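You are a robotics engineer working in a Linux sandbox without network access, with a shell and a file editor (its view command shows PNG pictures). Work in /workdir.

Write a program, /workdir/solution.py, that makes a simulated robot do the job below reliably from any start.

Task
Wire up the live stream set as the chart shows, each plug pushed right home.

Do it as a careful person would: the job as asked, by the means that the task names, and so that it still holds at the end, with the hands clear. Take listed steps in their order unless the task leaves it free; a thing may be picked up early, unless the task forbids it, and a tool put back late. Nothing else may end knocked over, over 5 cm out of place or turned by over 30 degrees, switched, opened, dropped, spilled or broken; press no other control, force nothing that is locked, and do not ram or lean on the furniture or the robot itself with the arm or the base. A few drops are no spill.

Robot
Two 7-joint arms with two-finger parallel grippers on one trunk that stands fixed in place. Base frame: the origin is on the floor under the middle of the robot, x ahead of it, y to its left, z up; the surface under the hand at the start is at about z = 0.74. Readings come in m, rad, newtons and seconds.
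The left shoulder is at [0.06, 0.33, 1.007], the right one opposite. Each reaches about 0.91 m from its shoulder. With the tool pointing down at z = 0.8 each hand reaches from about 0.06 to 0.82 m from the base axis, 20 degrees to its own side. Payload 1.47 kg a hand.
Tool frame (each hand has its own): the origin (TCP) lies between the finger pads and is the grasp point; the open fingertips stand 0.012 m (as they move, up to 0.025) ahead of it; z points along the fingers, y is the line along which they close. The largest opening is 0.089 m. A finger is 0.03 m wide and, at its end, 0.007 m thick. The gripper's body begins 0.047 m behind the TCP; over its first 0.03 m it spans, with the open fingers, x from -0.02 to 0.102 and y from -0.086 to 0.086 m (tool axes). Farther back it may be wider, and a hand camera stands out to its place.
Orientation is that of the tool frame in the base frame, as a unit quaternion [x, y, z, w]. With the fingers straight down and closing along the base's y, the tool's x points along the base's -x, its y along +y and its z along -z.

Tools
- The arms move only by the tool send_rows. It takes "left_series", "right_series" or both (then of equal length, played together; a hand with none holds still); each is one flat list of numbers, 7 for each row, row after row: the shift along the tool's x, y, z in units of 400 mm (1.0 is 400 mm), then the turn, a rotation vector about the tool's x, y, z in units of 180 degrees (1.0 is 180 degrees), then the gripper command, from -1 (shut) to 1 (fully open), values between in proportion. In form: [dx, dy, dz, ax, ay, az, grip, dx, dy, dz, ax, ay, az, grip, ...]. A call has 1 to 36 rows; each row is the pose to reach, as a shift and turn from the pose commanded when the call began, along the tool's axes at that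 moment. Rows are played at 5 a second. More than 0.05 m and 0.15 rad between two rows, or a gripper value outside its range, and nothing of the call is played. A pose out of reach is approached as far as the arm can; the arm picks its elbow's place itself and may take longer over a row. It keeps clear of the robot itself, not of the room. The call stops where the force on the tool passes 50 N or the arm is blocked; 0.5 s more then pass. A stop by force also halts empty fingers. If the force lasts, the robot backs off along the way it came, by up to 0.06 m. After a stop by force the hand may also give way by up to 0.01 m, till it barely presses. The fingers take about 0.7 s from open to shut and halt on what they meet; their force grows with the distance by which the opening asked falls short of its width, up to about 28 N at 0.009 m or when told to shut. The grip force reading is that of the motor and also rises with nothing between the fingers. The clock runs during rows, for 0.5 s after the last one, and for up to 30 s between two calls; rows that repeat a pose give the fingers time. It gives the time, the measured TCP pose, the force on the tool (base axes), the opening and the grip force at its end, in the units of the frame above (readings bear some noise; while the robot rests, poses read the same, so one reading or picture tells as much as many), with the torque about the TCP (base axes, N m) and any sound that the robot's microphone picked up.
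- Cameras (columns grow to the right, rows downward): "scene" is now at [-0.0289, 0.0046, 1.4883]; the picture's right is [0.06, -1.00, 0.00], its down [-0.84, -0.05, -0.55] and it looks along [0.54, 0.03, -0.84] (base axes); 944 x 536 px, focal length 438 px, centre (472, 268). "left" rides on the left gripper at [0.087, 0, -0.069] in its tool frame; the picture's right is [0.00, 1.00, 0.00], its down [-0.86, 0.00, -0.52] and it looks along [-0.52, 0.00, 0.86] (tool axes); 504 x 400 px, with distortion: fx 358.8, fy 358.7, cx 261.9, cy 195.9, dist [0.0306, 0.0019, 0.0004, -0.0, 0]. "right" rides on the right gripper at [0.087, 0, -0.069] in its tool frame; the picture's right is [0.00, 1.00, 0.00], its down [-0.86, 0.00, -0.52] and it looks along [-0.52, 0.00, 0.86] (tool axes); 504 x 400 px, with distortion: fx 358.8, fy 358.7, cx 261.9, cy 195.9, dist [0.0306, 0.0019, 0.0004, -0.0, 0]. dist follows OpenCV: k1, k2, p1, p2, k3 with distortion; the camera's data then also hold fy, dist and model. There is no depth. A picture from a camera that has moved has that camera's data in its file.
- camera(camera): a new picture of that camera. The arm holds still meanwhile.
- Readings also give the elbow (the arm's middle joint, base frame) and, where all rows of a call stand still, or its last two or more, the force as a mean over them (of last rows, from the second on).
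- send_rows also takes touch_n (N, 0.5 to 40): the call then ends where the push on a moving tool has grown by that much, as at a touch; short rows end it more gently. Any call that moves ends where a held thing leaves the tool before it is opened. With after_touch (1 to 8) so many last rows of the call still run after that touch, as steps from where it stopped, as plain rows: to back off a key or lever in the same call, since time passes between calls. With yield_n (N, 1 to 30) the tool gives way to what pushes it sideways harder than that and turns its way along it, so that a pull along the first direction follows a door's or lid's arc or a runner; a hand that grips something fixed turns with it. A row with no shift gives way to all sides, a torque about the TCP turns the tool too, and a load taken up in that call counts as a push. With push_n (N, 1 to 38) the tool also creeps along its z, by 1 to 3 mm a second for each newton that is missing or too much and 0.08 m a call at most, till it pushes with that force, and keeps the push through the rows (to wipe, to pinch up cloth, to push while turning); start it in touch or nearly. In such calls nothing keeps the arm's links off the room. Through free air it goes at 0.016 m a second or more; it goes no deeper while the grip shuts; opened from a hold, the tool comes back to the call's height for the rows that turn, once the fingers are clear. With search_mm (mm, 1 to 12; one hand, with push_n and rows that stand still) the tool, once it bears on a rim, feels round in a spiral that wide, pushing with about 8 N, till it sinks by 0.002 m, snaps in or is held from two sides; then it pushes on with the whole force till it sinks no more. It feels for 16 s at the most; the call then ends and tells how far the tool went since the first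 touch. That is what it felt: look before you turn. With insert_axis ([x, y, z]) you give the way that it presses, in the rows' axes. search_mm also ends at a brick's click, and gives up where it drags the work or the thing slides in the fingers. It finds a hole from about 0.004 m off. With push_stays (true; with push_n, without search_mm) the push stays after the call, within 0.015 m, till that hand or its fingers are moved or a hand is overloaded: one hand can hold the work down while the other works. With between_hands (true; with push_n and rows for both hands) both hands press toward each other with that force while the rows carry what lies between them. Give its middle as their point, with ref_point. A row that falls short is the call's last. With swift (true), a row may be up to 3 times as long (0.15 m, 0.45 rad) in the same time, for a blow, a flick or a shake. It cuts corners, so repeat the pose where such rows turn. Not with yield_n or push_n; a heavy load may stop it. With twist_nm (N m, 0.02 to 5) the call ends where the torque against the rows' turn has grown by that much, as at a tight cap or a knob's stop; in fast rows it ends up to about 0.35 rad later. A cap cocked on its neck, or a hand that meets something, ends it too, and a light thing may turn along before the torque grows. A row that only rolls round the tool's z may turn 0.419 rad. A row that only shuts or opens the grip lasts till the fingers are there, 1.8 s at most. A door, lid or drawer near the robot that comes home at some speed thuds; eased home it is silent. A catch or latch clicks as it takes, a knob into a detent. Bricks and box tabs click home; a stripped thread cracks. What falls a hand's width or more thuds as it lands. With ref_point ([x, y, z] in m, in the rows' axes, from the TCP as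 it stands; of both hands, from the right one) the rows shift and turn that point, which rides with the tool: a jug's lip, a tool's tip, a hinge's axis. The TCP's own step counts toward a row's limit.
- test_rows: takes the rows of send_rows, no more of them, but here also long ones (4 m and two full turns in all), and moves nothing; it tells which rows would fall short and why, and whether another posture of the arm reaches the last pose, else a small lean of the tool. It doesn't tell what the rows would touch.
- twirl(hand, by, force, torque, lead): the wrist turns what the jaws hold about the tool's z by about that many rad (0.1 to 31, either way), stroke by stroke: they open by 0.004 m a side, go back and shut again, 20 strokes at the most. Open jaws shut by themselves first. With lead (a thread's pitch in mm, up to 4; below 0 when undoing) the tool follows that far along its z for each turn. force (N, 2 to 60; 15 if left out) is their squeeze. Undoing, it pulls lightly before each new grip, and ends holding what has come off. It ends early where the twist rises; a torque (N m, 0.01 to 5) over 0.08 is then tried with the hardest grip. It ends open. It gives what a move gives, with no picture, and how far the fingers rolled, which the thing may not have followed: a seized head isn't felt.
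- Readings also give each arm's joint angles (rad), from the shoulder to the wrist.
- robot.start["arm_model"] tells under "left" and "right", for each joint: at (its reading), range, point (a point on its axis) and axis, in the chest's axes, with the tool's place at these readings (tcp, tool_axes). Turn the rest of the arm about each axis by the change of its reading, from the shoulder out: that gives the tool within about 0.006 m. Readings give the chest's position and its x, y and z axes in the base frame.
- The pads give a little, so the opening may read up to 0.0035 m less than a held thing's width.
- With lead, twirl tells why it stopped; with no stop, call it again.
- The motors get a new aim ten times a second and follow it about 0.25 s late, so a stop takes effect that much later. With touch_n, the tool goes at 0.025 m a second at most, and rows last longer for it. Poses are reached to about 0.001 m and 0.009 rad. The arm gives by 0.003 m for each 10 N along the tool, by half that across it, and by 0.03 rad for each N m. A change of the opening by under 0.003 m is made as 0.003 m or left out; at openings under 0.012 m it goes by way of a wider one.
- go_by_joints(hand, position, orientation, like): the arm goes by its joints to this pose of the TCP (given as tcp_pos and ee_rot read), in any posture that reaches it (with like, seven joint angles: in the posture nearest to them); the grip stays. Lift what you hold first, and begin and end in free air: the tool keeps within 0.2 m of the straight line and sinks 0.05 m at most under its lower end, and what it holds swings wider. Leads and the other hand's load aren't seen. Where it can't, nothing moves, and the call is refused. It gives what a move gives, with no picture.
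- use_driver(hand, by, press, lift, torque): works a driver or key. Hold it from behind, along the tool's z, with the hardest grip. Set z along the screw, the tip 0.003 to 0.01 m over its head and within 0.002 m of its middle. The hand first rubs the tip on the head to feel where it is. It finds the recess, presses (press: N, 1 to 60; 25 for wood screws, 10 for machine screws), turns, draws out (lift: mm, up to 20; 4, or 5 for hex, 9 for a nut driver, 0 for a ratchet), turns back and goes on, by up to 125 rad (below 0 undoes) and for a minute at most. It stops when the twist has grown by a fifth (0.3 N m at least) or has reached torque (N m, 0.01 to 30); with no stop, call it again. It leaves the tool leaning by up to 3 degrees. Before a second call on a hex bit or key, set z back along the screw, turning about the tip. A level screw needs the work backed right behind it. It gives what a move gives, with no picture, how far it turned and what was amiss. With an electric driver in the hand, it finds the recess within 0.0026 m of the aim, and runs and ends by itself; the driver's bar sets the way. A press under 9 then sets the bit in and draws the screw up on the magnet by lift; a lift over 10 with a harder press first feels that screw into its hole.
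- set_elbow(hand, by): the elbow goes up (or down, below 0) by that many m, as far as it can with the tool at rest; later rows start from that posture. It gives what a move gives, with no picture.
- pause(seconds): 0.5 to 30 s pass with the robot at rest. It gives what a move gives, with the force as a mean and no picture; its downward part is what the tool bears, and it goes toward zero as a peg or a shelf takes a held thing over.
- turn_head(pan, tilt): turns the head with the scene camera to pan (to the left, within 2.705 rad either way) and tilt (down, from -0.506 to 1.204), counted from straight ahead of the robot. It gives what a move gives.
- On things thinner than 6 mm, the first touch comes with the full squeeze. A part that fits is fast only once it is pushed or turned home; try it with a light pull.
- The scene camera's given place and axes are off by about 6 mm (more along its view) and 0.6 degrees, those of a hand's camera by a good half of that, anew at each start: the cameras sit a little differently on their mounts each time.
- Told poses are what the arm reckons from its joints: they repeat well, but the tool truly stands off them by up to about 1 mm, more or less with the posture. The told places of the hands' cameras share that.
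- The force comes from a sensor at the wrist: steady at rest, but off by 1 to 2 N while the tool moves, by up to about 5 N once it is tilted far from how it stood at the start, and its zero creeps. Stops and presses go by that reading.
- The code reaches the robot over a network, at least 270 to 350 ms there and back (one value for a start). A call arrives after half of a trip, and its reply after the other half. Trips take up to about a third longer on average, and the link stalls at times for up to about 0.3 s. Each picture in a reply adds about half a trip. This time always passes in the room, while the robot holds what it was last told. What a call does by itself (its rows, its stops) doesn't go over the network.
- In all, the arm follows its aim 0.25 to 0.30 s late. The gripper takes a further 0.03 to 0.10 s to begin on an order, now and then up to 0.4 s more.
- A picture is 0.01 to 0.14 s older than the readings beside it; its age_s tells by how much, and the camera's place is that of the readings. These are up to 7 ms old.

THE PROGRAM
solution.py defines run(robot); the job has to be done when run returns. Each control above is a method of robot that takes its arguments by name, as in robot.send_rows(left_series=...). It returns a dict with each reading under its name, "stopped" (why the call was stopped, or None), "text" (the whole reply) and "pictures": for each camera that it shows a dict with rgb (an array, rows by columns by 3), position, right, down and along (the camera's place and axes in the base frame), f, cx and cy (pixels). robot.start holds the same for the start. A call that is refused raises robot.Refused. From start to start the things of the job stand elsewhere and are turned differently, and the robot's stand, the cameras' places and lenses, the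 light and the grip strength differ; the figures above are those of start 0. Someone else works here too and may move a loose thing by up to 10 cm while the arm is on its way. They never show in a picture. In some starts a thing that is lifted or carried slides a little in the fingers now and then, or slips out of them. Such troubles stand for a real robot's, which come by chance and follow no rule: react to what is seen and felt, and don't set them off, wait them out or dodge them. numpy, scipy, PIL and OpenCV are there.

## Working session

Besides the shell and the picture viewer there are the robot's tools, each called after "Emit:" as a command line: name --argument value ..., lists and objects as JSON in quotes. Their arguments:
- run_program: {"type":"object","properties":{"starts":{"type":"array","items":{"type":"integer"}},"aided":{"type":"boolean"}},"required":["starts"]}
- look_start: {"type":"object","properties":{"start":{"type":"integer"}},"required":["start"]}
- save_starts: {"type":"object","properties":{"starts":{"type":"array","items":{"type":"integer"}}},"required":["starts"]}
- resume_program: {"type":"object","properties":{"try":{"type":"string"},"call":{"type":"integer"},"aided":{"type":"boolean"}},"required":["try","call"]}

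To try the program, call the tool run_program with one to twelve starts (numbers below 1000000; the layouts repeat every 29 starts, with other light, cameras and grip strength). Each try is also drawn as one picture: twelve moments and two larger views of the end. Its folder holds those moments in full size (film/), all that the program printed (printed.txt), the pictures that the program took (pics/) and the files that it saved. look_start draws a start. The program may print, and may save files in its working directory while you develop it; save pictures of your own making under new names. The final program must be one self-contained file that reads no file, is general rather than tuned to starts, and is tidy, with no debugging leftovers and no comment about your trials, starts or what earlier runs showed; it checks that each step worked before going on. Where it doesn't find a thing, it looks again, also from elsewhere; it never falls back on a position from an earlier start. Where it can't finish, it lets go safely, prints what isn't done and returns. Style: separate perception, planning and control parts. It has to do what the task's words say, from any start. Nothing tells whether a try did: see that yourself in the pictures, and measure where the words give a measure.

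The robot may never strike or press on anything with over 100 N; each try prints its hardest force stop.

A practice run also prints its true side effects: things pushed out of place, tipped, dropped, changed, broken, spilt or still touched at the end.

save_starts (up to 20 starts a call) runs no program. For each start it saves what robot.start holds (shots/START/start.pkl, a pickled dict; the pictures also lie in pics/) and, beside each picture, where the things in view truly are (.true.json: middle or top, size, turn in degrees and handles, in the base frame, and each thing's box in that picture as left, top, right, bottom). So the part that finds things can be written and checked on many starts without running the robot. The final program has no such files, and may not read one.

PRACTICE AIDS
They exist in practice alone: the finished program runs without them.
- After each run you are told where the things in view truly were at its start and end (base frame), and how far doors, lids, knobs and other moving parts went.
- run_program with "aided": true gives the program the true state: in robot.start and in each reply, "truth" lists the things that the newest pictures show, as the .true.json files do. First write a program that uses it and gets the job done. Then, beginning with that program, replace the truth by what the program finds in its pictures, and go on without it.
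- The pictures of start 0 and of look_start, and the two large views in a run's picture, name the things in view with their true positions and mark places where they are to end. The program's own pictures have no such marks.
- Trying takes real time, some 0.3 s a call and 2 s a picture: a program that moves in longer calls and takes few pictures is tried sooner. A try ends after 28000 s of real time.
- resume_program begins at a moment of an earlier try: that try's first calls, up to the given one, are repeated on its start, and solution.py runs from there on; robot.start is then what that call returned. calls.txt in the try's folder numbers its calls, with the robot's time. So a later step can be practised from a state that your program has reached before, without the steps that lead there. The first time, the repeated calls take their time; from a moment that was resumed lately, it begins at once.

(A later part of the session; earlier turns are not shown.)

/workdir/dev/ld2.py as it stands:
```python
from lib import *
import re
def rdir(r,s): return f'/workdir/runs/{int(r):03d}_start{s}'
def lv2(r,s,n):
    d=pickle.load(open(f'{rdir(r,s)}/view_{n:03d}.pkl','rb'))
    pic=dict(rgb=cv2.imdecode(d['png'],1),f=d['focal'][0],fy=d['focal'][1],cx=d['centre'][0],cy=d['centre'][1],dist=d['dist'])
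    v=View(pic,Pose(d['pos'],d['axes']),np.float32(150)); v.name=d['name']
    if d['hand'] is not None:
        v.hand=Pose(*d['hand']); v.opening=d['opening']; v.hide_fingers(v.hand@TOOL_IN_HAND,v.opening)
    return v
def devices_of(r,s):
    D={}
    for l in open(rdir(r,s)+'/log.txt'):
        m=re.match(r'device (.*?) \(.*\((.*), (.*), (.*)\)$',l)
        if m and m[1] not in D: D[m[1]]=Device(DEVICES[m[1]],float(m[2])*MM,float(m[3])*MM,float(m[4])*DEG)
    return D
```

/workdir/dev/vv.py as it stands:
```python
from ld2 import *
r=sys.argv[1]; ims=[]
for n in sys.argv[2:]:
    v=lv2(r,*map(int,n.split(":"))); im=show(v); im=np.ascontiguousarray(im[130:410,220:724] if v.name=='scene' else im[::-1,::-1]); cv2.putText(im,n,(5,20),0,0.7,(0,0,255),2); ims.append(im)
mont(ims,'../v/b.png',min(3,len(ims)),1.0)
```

View /workdir/v/b.png

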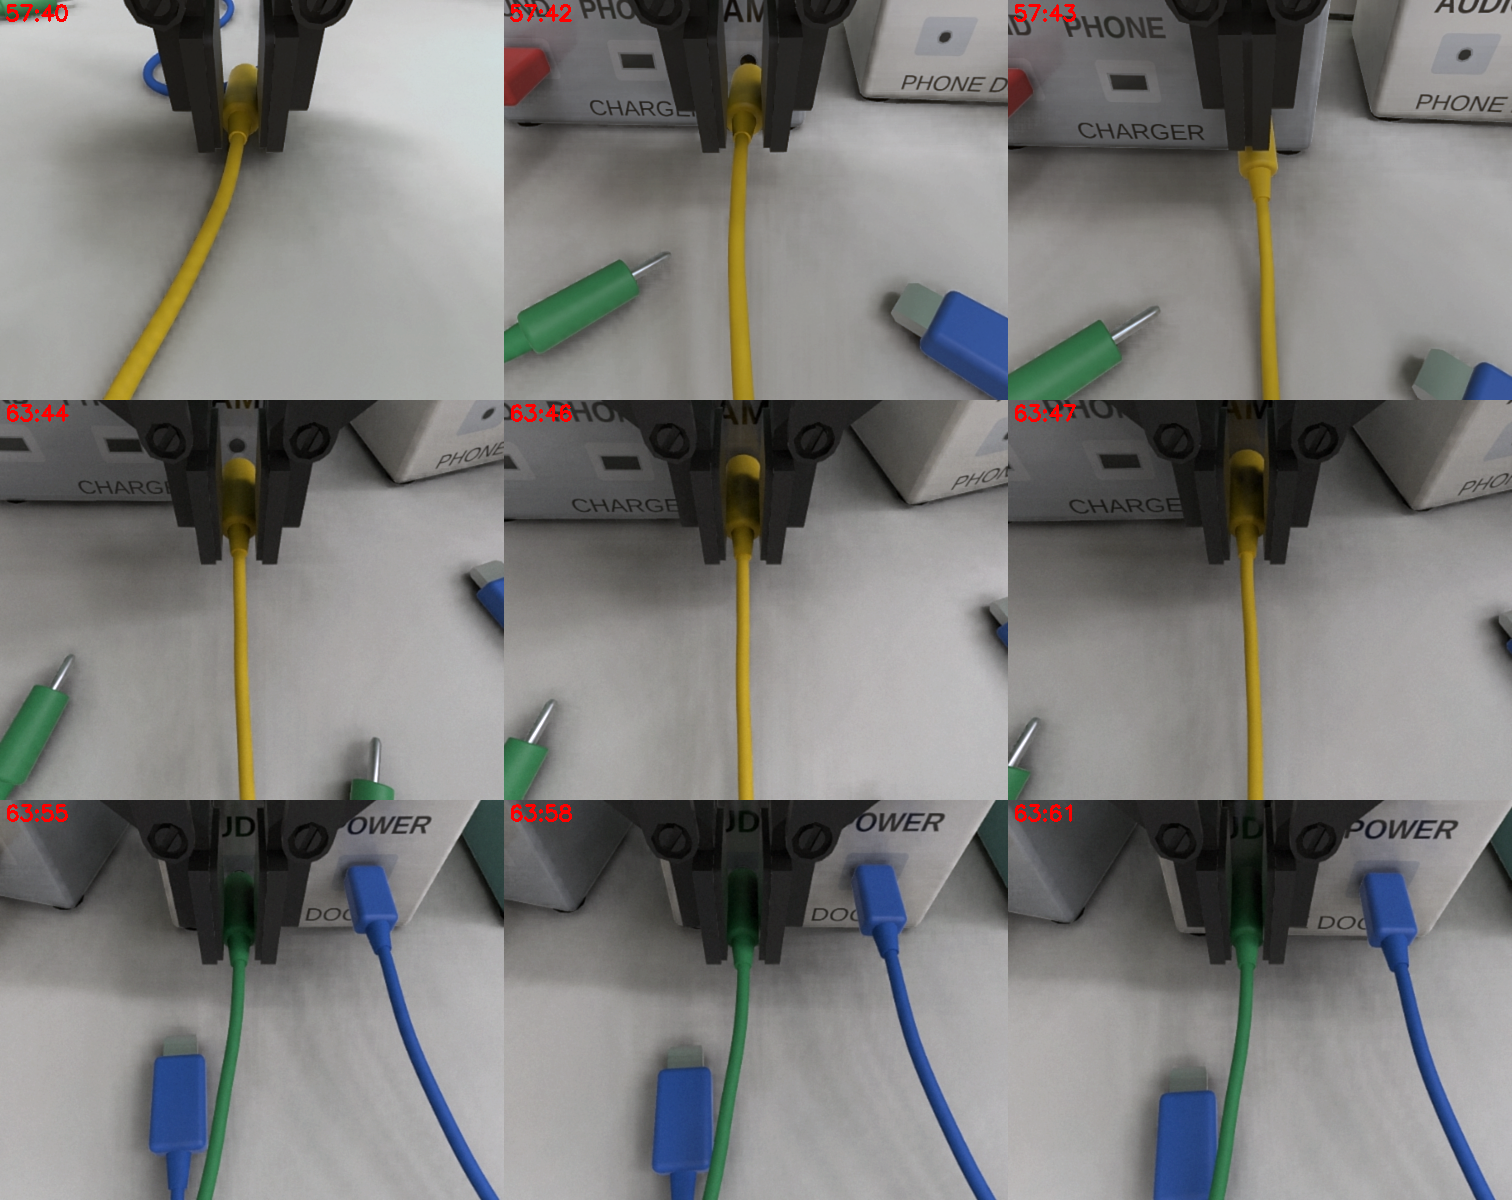

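```bash
cd /workdir; echo BLOCKED; grep -c BLOCKED runs/0{17,21,23}_*/log.txt | grep -v ':0'; echo leans; grep -h -E '^  grasp .* firm' runs/02[13]_*/log.txt | sed -E 's/.*angles \[[^,]*, ([^,]*),.*hold \[([^,]*),.*/\1 \2/' | awk '{printf "%d %d\n",$1,$2}' | sort | uniq -c | sort -k2n; echo; grep -n "'heard'" runs/023_start57/log.txt | cut -c1-60,150-260; cd dev; python3 vv.py 23 32:118 32:132 32:139 32:146 32:151 32:155 32:159 32:167 45:121 63:118 63:119 63:123
```

```text
BLOCKED
runs/021_start10/log.txt:1
runs/023_start32/log.txt:5
leans
      2 -15 24
      1 -8 25
      4 -8 19
      6 -8 20
      3 0 19
      3 0 23
      4 0 26
    154 0 20
      1 5 20
      2 6 20
      1 9 20
      1 9 26
      1 10 20

88:      . l 106.2 [672.1, 208.5, 793.0] [-6.8, 0.8, 0.2] er] [('heard', 'snap')]
150:      . l 163.4 [722.5, 291.6, 793.1] [19.7, 0.2, -0.1] 2.5] [('heard', 'snap')]
222:      . r 233.2 [696.6, -66.7, 796.1] [4.5, 0.9, 0.5] er] [('heard', 'snap')]
276:      . r 285.1 [700.5, -111.9, 794.3] [4.6, 0.6, -0.1] 2.6] [('heard', 'snap')]
329:      . r 338.5 [670.3, -394.9, 794.0] [-0.0, 0.2, -0.6] -2.8] [('heard', 'snap')]
384:      . l 394.5 [657.0, 78.3, 795.1] [-7.3, 0.3, -0.0] e.8] [('heard', 'snap')]
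446:      . l 446.7 [690.2, -21.3, 797.8] [4.5, -7.3, -0.1] .4] [('heard', 'snap')]
509:      . l 514.2 [663.1, 121.4, 795.7] [-7.2, 1.0, -0.2] .9] [('heard', 'snap')]
853:      . r 985.9 [767.6, -186.8, 793.5] [-1.9, -7.7, 0.2]9] [('heard', 'snap')]
```

View /workdir/v/b.png

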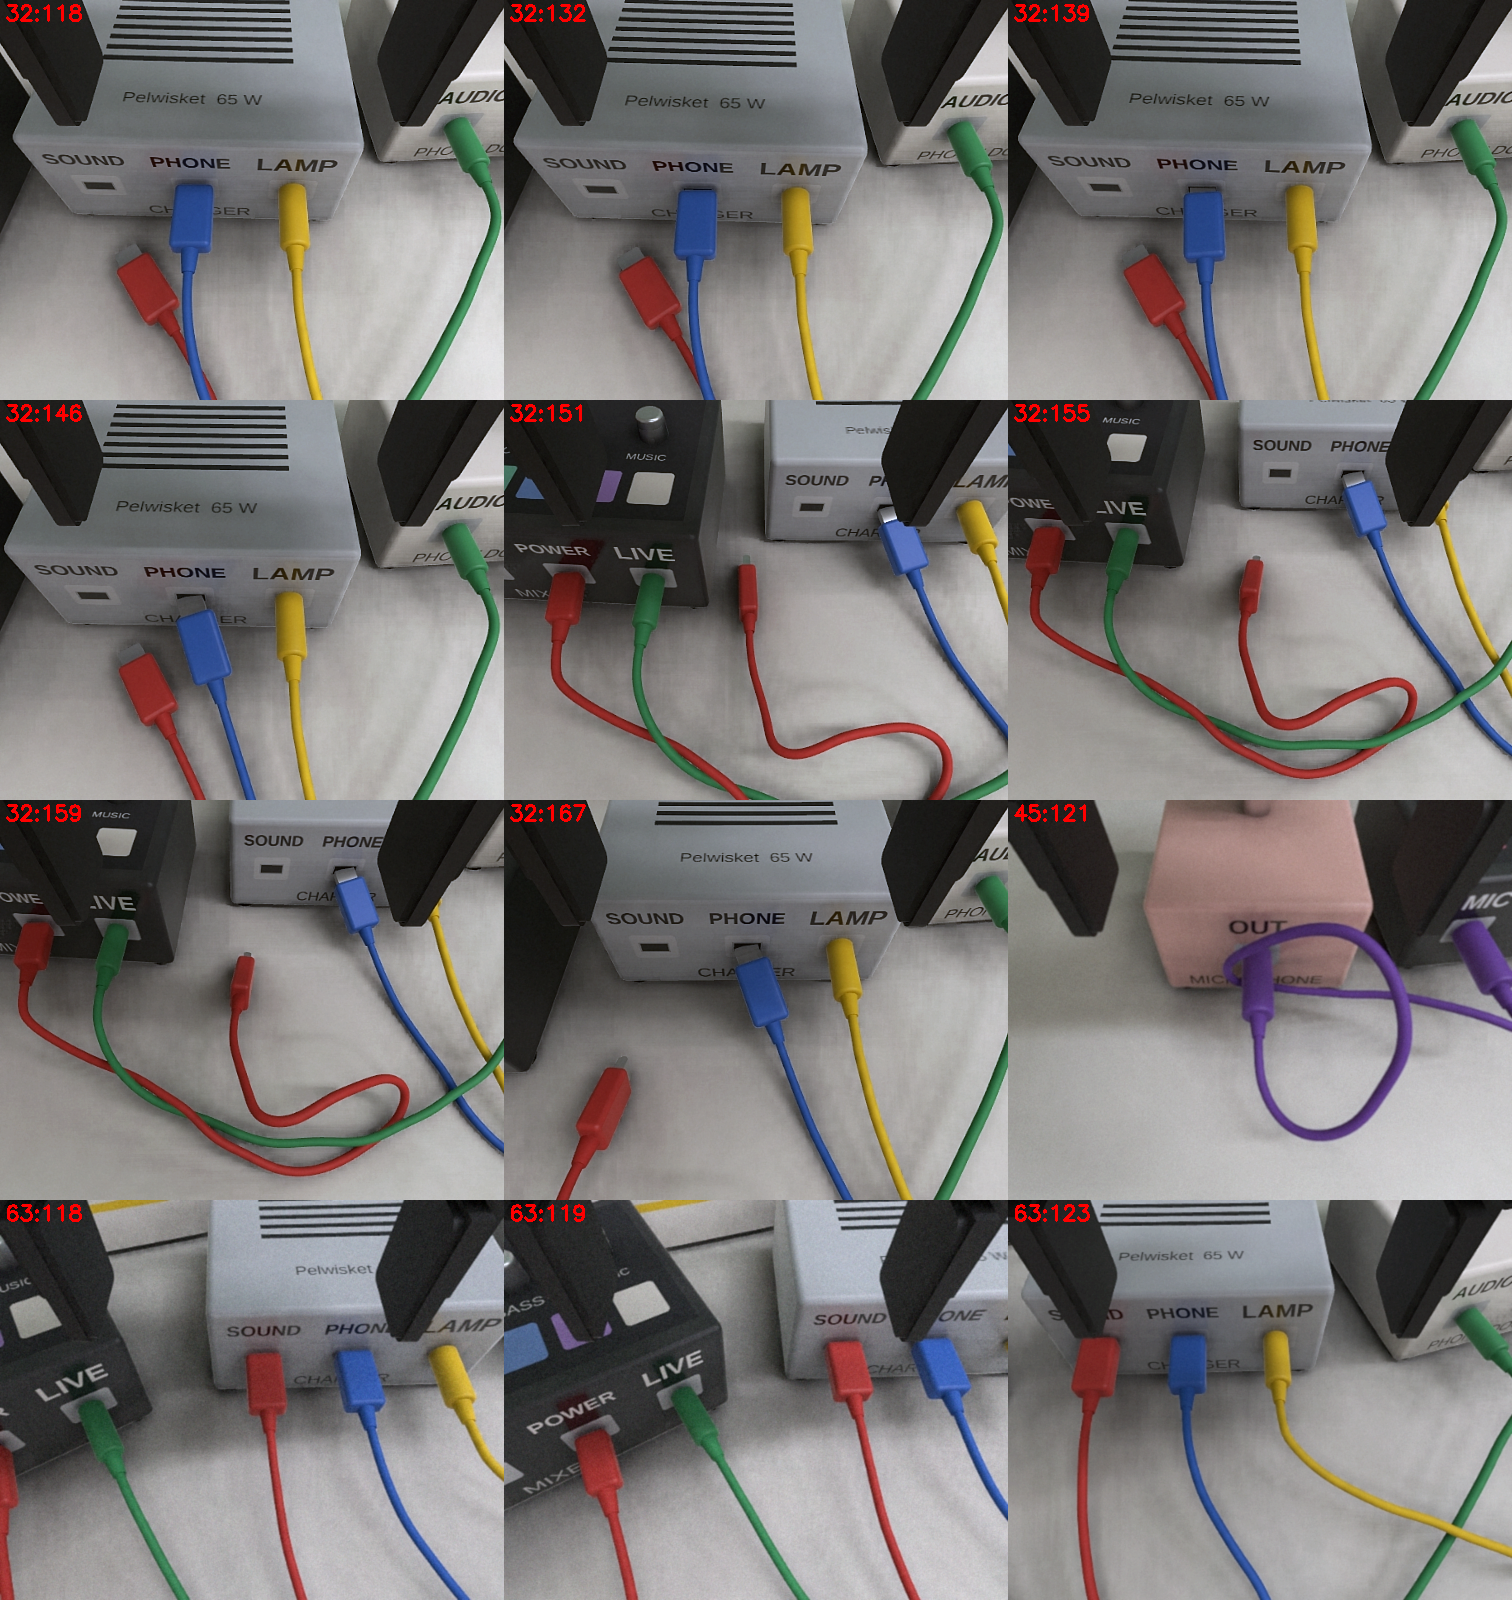

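```bash
cd /workdir; cat src/p1_camera.py; cat dev/ld2.py dev/t21.py; grep -n -B2 -A3 'inspect red lead to charger' runs/023_start63/log.txt | grep inspect
```

```text
# =============================================================================
# Perception: cameras
# =============================================================================

def told_camera_pose(picture):
    axes = np.array([picture["right"], picture["down"], picture["along"]], float).T
    return Pose(np.array(picture["position"], float), Rotation.from_matrix(axes).as_matrix())


def table_grid(middle, reach, step, z):
    """A level grid of points, its rows along x and its columns along y."""
    x, y = (middle[i] + np.arange(-int(reach[i] / step), int(reach[i] / step) + 1) * step for i in (0, 1))
    return np.stack(np.broadcast_arrays(x[:, None], y[None], z), axis=-1)


def table_white(picture):
    """The colour of the table top, from the strip in front of the devices."""
    view = View(picture, told_camera_pose(picture), np.float32(1.0))
    strip = table_grid((0.46, 0.0), (0.07, 0.45), 4 * MM, TABLE_Z)
    colours = view.sample(view.rgb, strip)[view.sees(view.project(strip))]
    level = colours.mean(axis=1)
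    return np.median(colours[level >= np.median(level)], axis=0)


class View:
    """A picture, in colours relative to the table top, with the lens and the pose of its camera."""

    def __init__(self, picture, pose, white):
        self.rgb = np.asarray(picture["rgb"], np.float32) / white
        self.grey = self.rgb.mean(axis=2)
        self.pose = pose
        self.focal = np.array([picture["f"], picture.get("fy", picture["f"])], float)
        self.centre = np.array([picture["cx"], picture["cy"]], float)
        self.distortion = np.array(picture.get("dist", np.zeros(5)), float)
        self.unhidden = np.ones(self.grey.shape, np.float32)

    @cached_property
    def tint(self):
        """For each lead, how much of its hue each pixel holds."""
        chroma = self.rgb - self.grey[..., None]
        strength = (chroma ** 2).sum(axis=2)
        tints = {}
        for lead, colour in LEAD_COLOURS.items():
            own = np.float32(colour / np.mean(colour) - 1)
            along = chroma @ unit(own)
            tints[lead] = np.maximum(along - np.sqrt(np.maximum(strength - along ** 2, 0)), 0) / np.linalg.norm(own)
        return tints

    @cached_property
    def cover(self):
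        """For each lead, the share of each pixel that it covers, whatever the shade."""
        return {lead: tint / (self.grey + np.float32(0.02)) for lead, tint in self.tint.items()}

    def any_lead(self, but=None):
        return np.max([cover for lead, cover in self.cover.items() if lead != but], axis=0)

    def hide(self, corners):
        """Mark what lies behind a convex shape as hidden."""
        pixels = np.clip(self.project(corners), -2000, 2000).round().astype(np.int32)
        cv2.fillConvexPoly(self.unhidden, cv2.convexHull(pixels), 0.0)

    def hide_device(self, device, margin):
        for low, high in device.boxes:
            self.hide(device.frame.to_outer(box_corners(*zip(low - margin, high + margin))))

    def hide_fingers(self, tool, opening):
        end = np.interp(-opening, -np.array(list(FINGER_END)), list(FINGER_END.values()))
        for box in FINGER_BOXES:
            for side in (1, -1):
                self.hide(tool.to_outer(box_corners(*box) * MM * [1, side, -1] + [0, side * opening / 2, end]))

    def project(self, points, pose=None):
        local = (pose or self.pose).to_inner(points)
        depth = np.maximum(local[..., 2], 1e-3)
        x, y = local[..., 0] / depth, local[..., 1] / depth
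        k1, k2, p1, p2, k3 = self.distortion
        r2 = x * x + y * y
        gain = 1 + r2 * (k1 + r2 * (k2 + r2 * k3))
        bent = np.stack([x * gain + 2 * p1 * x * y + p2 * (r2 + 2 * x * x),
                         y * gain + 2 * p2 * x * y + p1 * (r2 + 2 * y * y)], axis=-1)
        return bent * self.focal + self.centre

    def sees(self, pixels, margin=2):
        rows, columns = self.grey.shape
        return np.all((pixels >= margin) & (pixels < [columns - margin, rows - margin]), axis=-1)

    def sample(self, image, points):
        """The image's values at a grid of points in space."""
        pixels = np.clip(self.project(points), -9, 9999).astype(np.float32)
        return cv2.remap(image, pixels, None, cv2.INTER_LINEAR)

    def at_height(self, point, z):
        """Where the sight line through a point meets the level z."""
        ray = point - self.pose.pos
        return self.pose.pos + ray * (z - self.pose.pos[2]) / ray[..., 2:]


def read_pixels(image, pixels):
    return map_coordinates(image, [pixels[..., 1], pixels[..., 0]], order=1, mode="nearest")


def find_edges(image, pixels, normals, reach):
    """Along each normal, the place where the image rises most, and by how much per pixel."""
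    steps = np.arange(-reach, reach + 0.01, 0.5)
    profiles = read_pixels(image, pixels[:, None] + steps[:, None] * normals[:, None])
    slopes = profiles[:, 2:] - profiles[:, :-2]
    rise = slopes.max(axis=1)
    peak = steps[1:-1][slopes.argmax(axis=1)]
    weights = np.maximum(slopes - 0.5 * rise[:, None], 1e-9) * (abs(steps[1:-1] - peak[:, None]) <= 1.5)
    offset = weights @ steps[1:-1] / weights.sum(axis=1)
    return pixels + offset[:, None] * normals, rise


def finger_edges(opening):
    """Points on the fingers' straight outlines in the tool frame, and points just further along them."""
    end = FINGER_END[min(FINGER_END, key=lambda known: abs(known - opening))]
    edges = (((-11, 0.26, -1.42), (11, 0.26, -1.42), 8),        # mm: x, out from the pad, back from the end
             ((-15.24, 0.26, 26), (-15.24, 0.26, 4), 8),
             ((15.55, 3, 0), (15.55, 5.5, 0), 4),
             ((15.55, 7.02, 3), (15.55, 7.02, 11), 6),
             ((7.48, 14.01, 12), (7.48, 14.01, 23), 6))
    points = np.vstack([np.linspace(a, b, count) for a, b, count in edges])
    along = np.vstack([np.tile(unit(np.subtract(b, a)), (count, 1)) for a, b, count in edges])

    def both_fingers(side_step):
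        mirrored = [(points + side * side_step * along) * MM * [1, side, -1] + [0, side * opening / 2, end]
                    for side in (1, -1)]
        return np.vstack(mirrored)
    return both_fingers(0.0), both_fingers(0.5)


def calibrate_mount(shots, told_mount):
    """The true pose of a hand camera in the tool frame, from the outlines of the fingers.

    shots holds (picture, opening) pairs. Returns None if the outlines aren't seen clearly.
    """
    scenes = []
    for picture, opening in shots:
        view = View(picture, told_mount, np.float32(1.0))
        points, further = finger_edges(opening)
        tangent = unit(view.project(further) - view.project(points))
        image = cv2.GaussianBlur(view.grey, (0, 0), 0.7)
        scenes.append((view, image, points, tangent[:, ::-1] * [1, -1]))

    grid = np.arange(-14, 14.1, 1.0) * MM
    shifts = np.stack(np.meshgrid(grid, grid, grid), axis=-1).reshape(-1, 3)
    contrast = np.zeros(len(shifts))
    for view, image, points, outward in scenes:
        pixels = view.project(points - shifts[:, None])
        levels = np.log(image + 8)
        step = read_pixels(levels, pixels + 3 * outward) - read_pixels(levels, pixels - 3 * outward)
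        contrast += np.clip(step, -0.5, 0.9).sum(axis=1)
    change = np.r_[shifts[contrast.argmax()] @ told_mount.axes, 0, 0, 0]

    spread = np.r_[[5 * MM] * 3, [0.3 * DEG] * 3]
    for reach in (6, 4, 3):
        found = [find_edges(image, view.project(points, told_mount.nudged(change)), outward, reach)
                 for view, image, points, outward in scenes]

        def misses(trial):
            pose = told_mount.nudged(trial)
            return np.concatenate([((view.project(points, pose) - edges) * outward).sum(axis=1)[rise > 8]
                                   for (view, _, points, outward), (edges, rise) in zip(scenes, found)])
        change = robust_fit(misses, change, spread, noise=0.35)
    fitting = np.sum(abs(misses(change)) < 0.8) / sum(len(scene[2]) for scene in scenes)
    return told_mount.nudged(change) if fitting > 0.7 else None


def robust_fit(misses, start, spread, noise, expected=0.0):
    """Least squares that discounts outliers and draws the unknowns toward what is expected."""
    def terms(trial):
        scaled = misses(trial) / noise
        return np.r_[np.sign(scaled) * np.sqrt(2 * np.log1p(scaled ** 2 / 2)), (trial - expected) / spread]
    return least_squares(terms, start, x_scale=spread, max_nfev=40).x


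from lib import *
import re
def rdir(r,s): return f'/workdir/runs/{int(r):03d}_start{s}'
def lv2(r,s,n):
    d=pickle.load(open(f'{rdir(r,s)}/view_{n:03d}.pkl','rb'))
    pic=dict(rgb=cv2.imdecode(d['png'],1),f=d['focal'][0],fy=d['focal'][1],cx=d['centre'][0],cy=d['centre'][1],dist=d['dist'])
    v=View(pic,Pose(d['pos'],d['axes']),np.float32(150)); v.name=d['name']
    if d['hand'] is not None:
        v.hand=Pose(*d['hand']); v.opening=d['opening']; v.hide_fingers(v.hand@TOOL_IN_HAND,v.opening)
    return v
def devices_of(r,s):
    D={}
    for l in open(rdir(r,s)+'/log.txt'):
        m=re.match(r'device (.*?) \(.*\((.*), (.*), (.*)\)$',l)
        if m and m[1] not in D: D[m[1]]=Device(DEVICES[m[1]],float(m[2])*MM,float(m[3])*MM,float(m[4])*DEG)
    return D
from ld2 import *
from itertools import islice
DD={s:devices_of(17,s) for s in (0,3,7)}
DD.update({s:devices_of(21,s) for s in (30,33,34,37,13,16)})
def first_hand(link,D):
    outward = 0.0 if link.kind.is_round else -2 * DEVICES[link.device].socket(link.label).offset
    return hand_for(D[link.device].seat(link.label).ahead(0.0, outward).pos)
for i in map(int,sys.argv[1:]):
    link=CHART[i]; print(link)
    for s,D in DD.items():
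        d=D[link.device]; seat=d.seat(link.label); ph=first_hand(link,D); hh='left' if ph=='right' else 'right'
        g=socket_grasp(link.kind,seat,0); t=time.time()
        home=seat.rolled(0.45*SIDE[hh]*link.kind.is_round)
        taken=np.vstack([g.hand_at(p).to_outer(hand_points(link.kind.width)) for p in (home.ahead(-0.003),*rocked_poses(link.kind,home,0.5))])
        st=waiting_pose(hh,d,list(D.values()))
        P=[w[-1] for w in islice(steadying_ways(hh,st,d,link.label,list(D.values()),taken),6)]; out=[]
        for p in P[:2]:
            hp=p.to_outer(hand_points(0.0)); f=hp[hand_points(0.0)[:,2]<0]
            out.append((np.round(mm(d.frame.to_inner(f[f[:,2].argmin()])[:2])).astype(int).tolist(),'lean',round(np.degrees(np.arccos(p.axes[2,2]))),'camz',round(float(-p.axes[2,0]),1),'room',round(1000*KDTree(taken).query(hp)[0].min()),'spare',round(1000*spare_reach(hh,p))))
        print('  ',s,hh,len(P),'%.1fs'%(time.time()-t),'wait',mm(st.pos[:2]),round(1000*KDTree(taken).query(st.to_outer(hand_points(0.089)))[0].min()),*[' '.join(map(str,o))+' |' for o in out],flush=True)
873:inspect red lead to charger SOUND (727.6, -6.7, -17.8) None
876:inspect red lead to charger SOUND (727.6, -6.7, -17.8) None
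879:inspect red lead to charger SOUND (727.6, -6.7, -17.8) None
```

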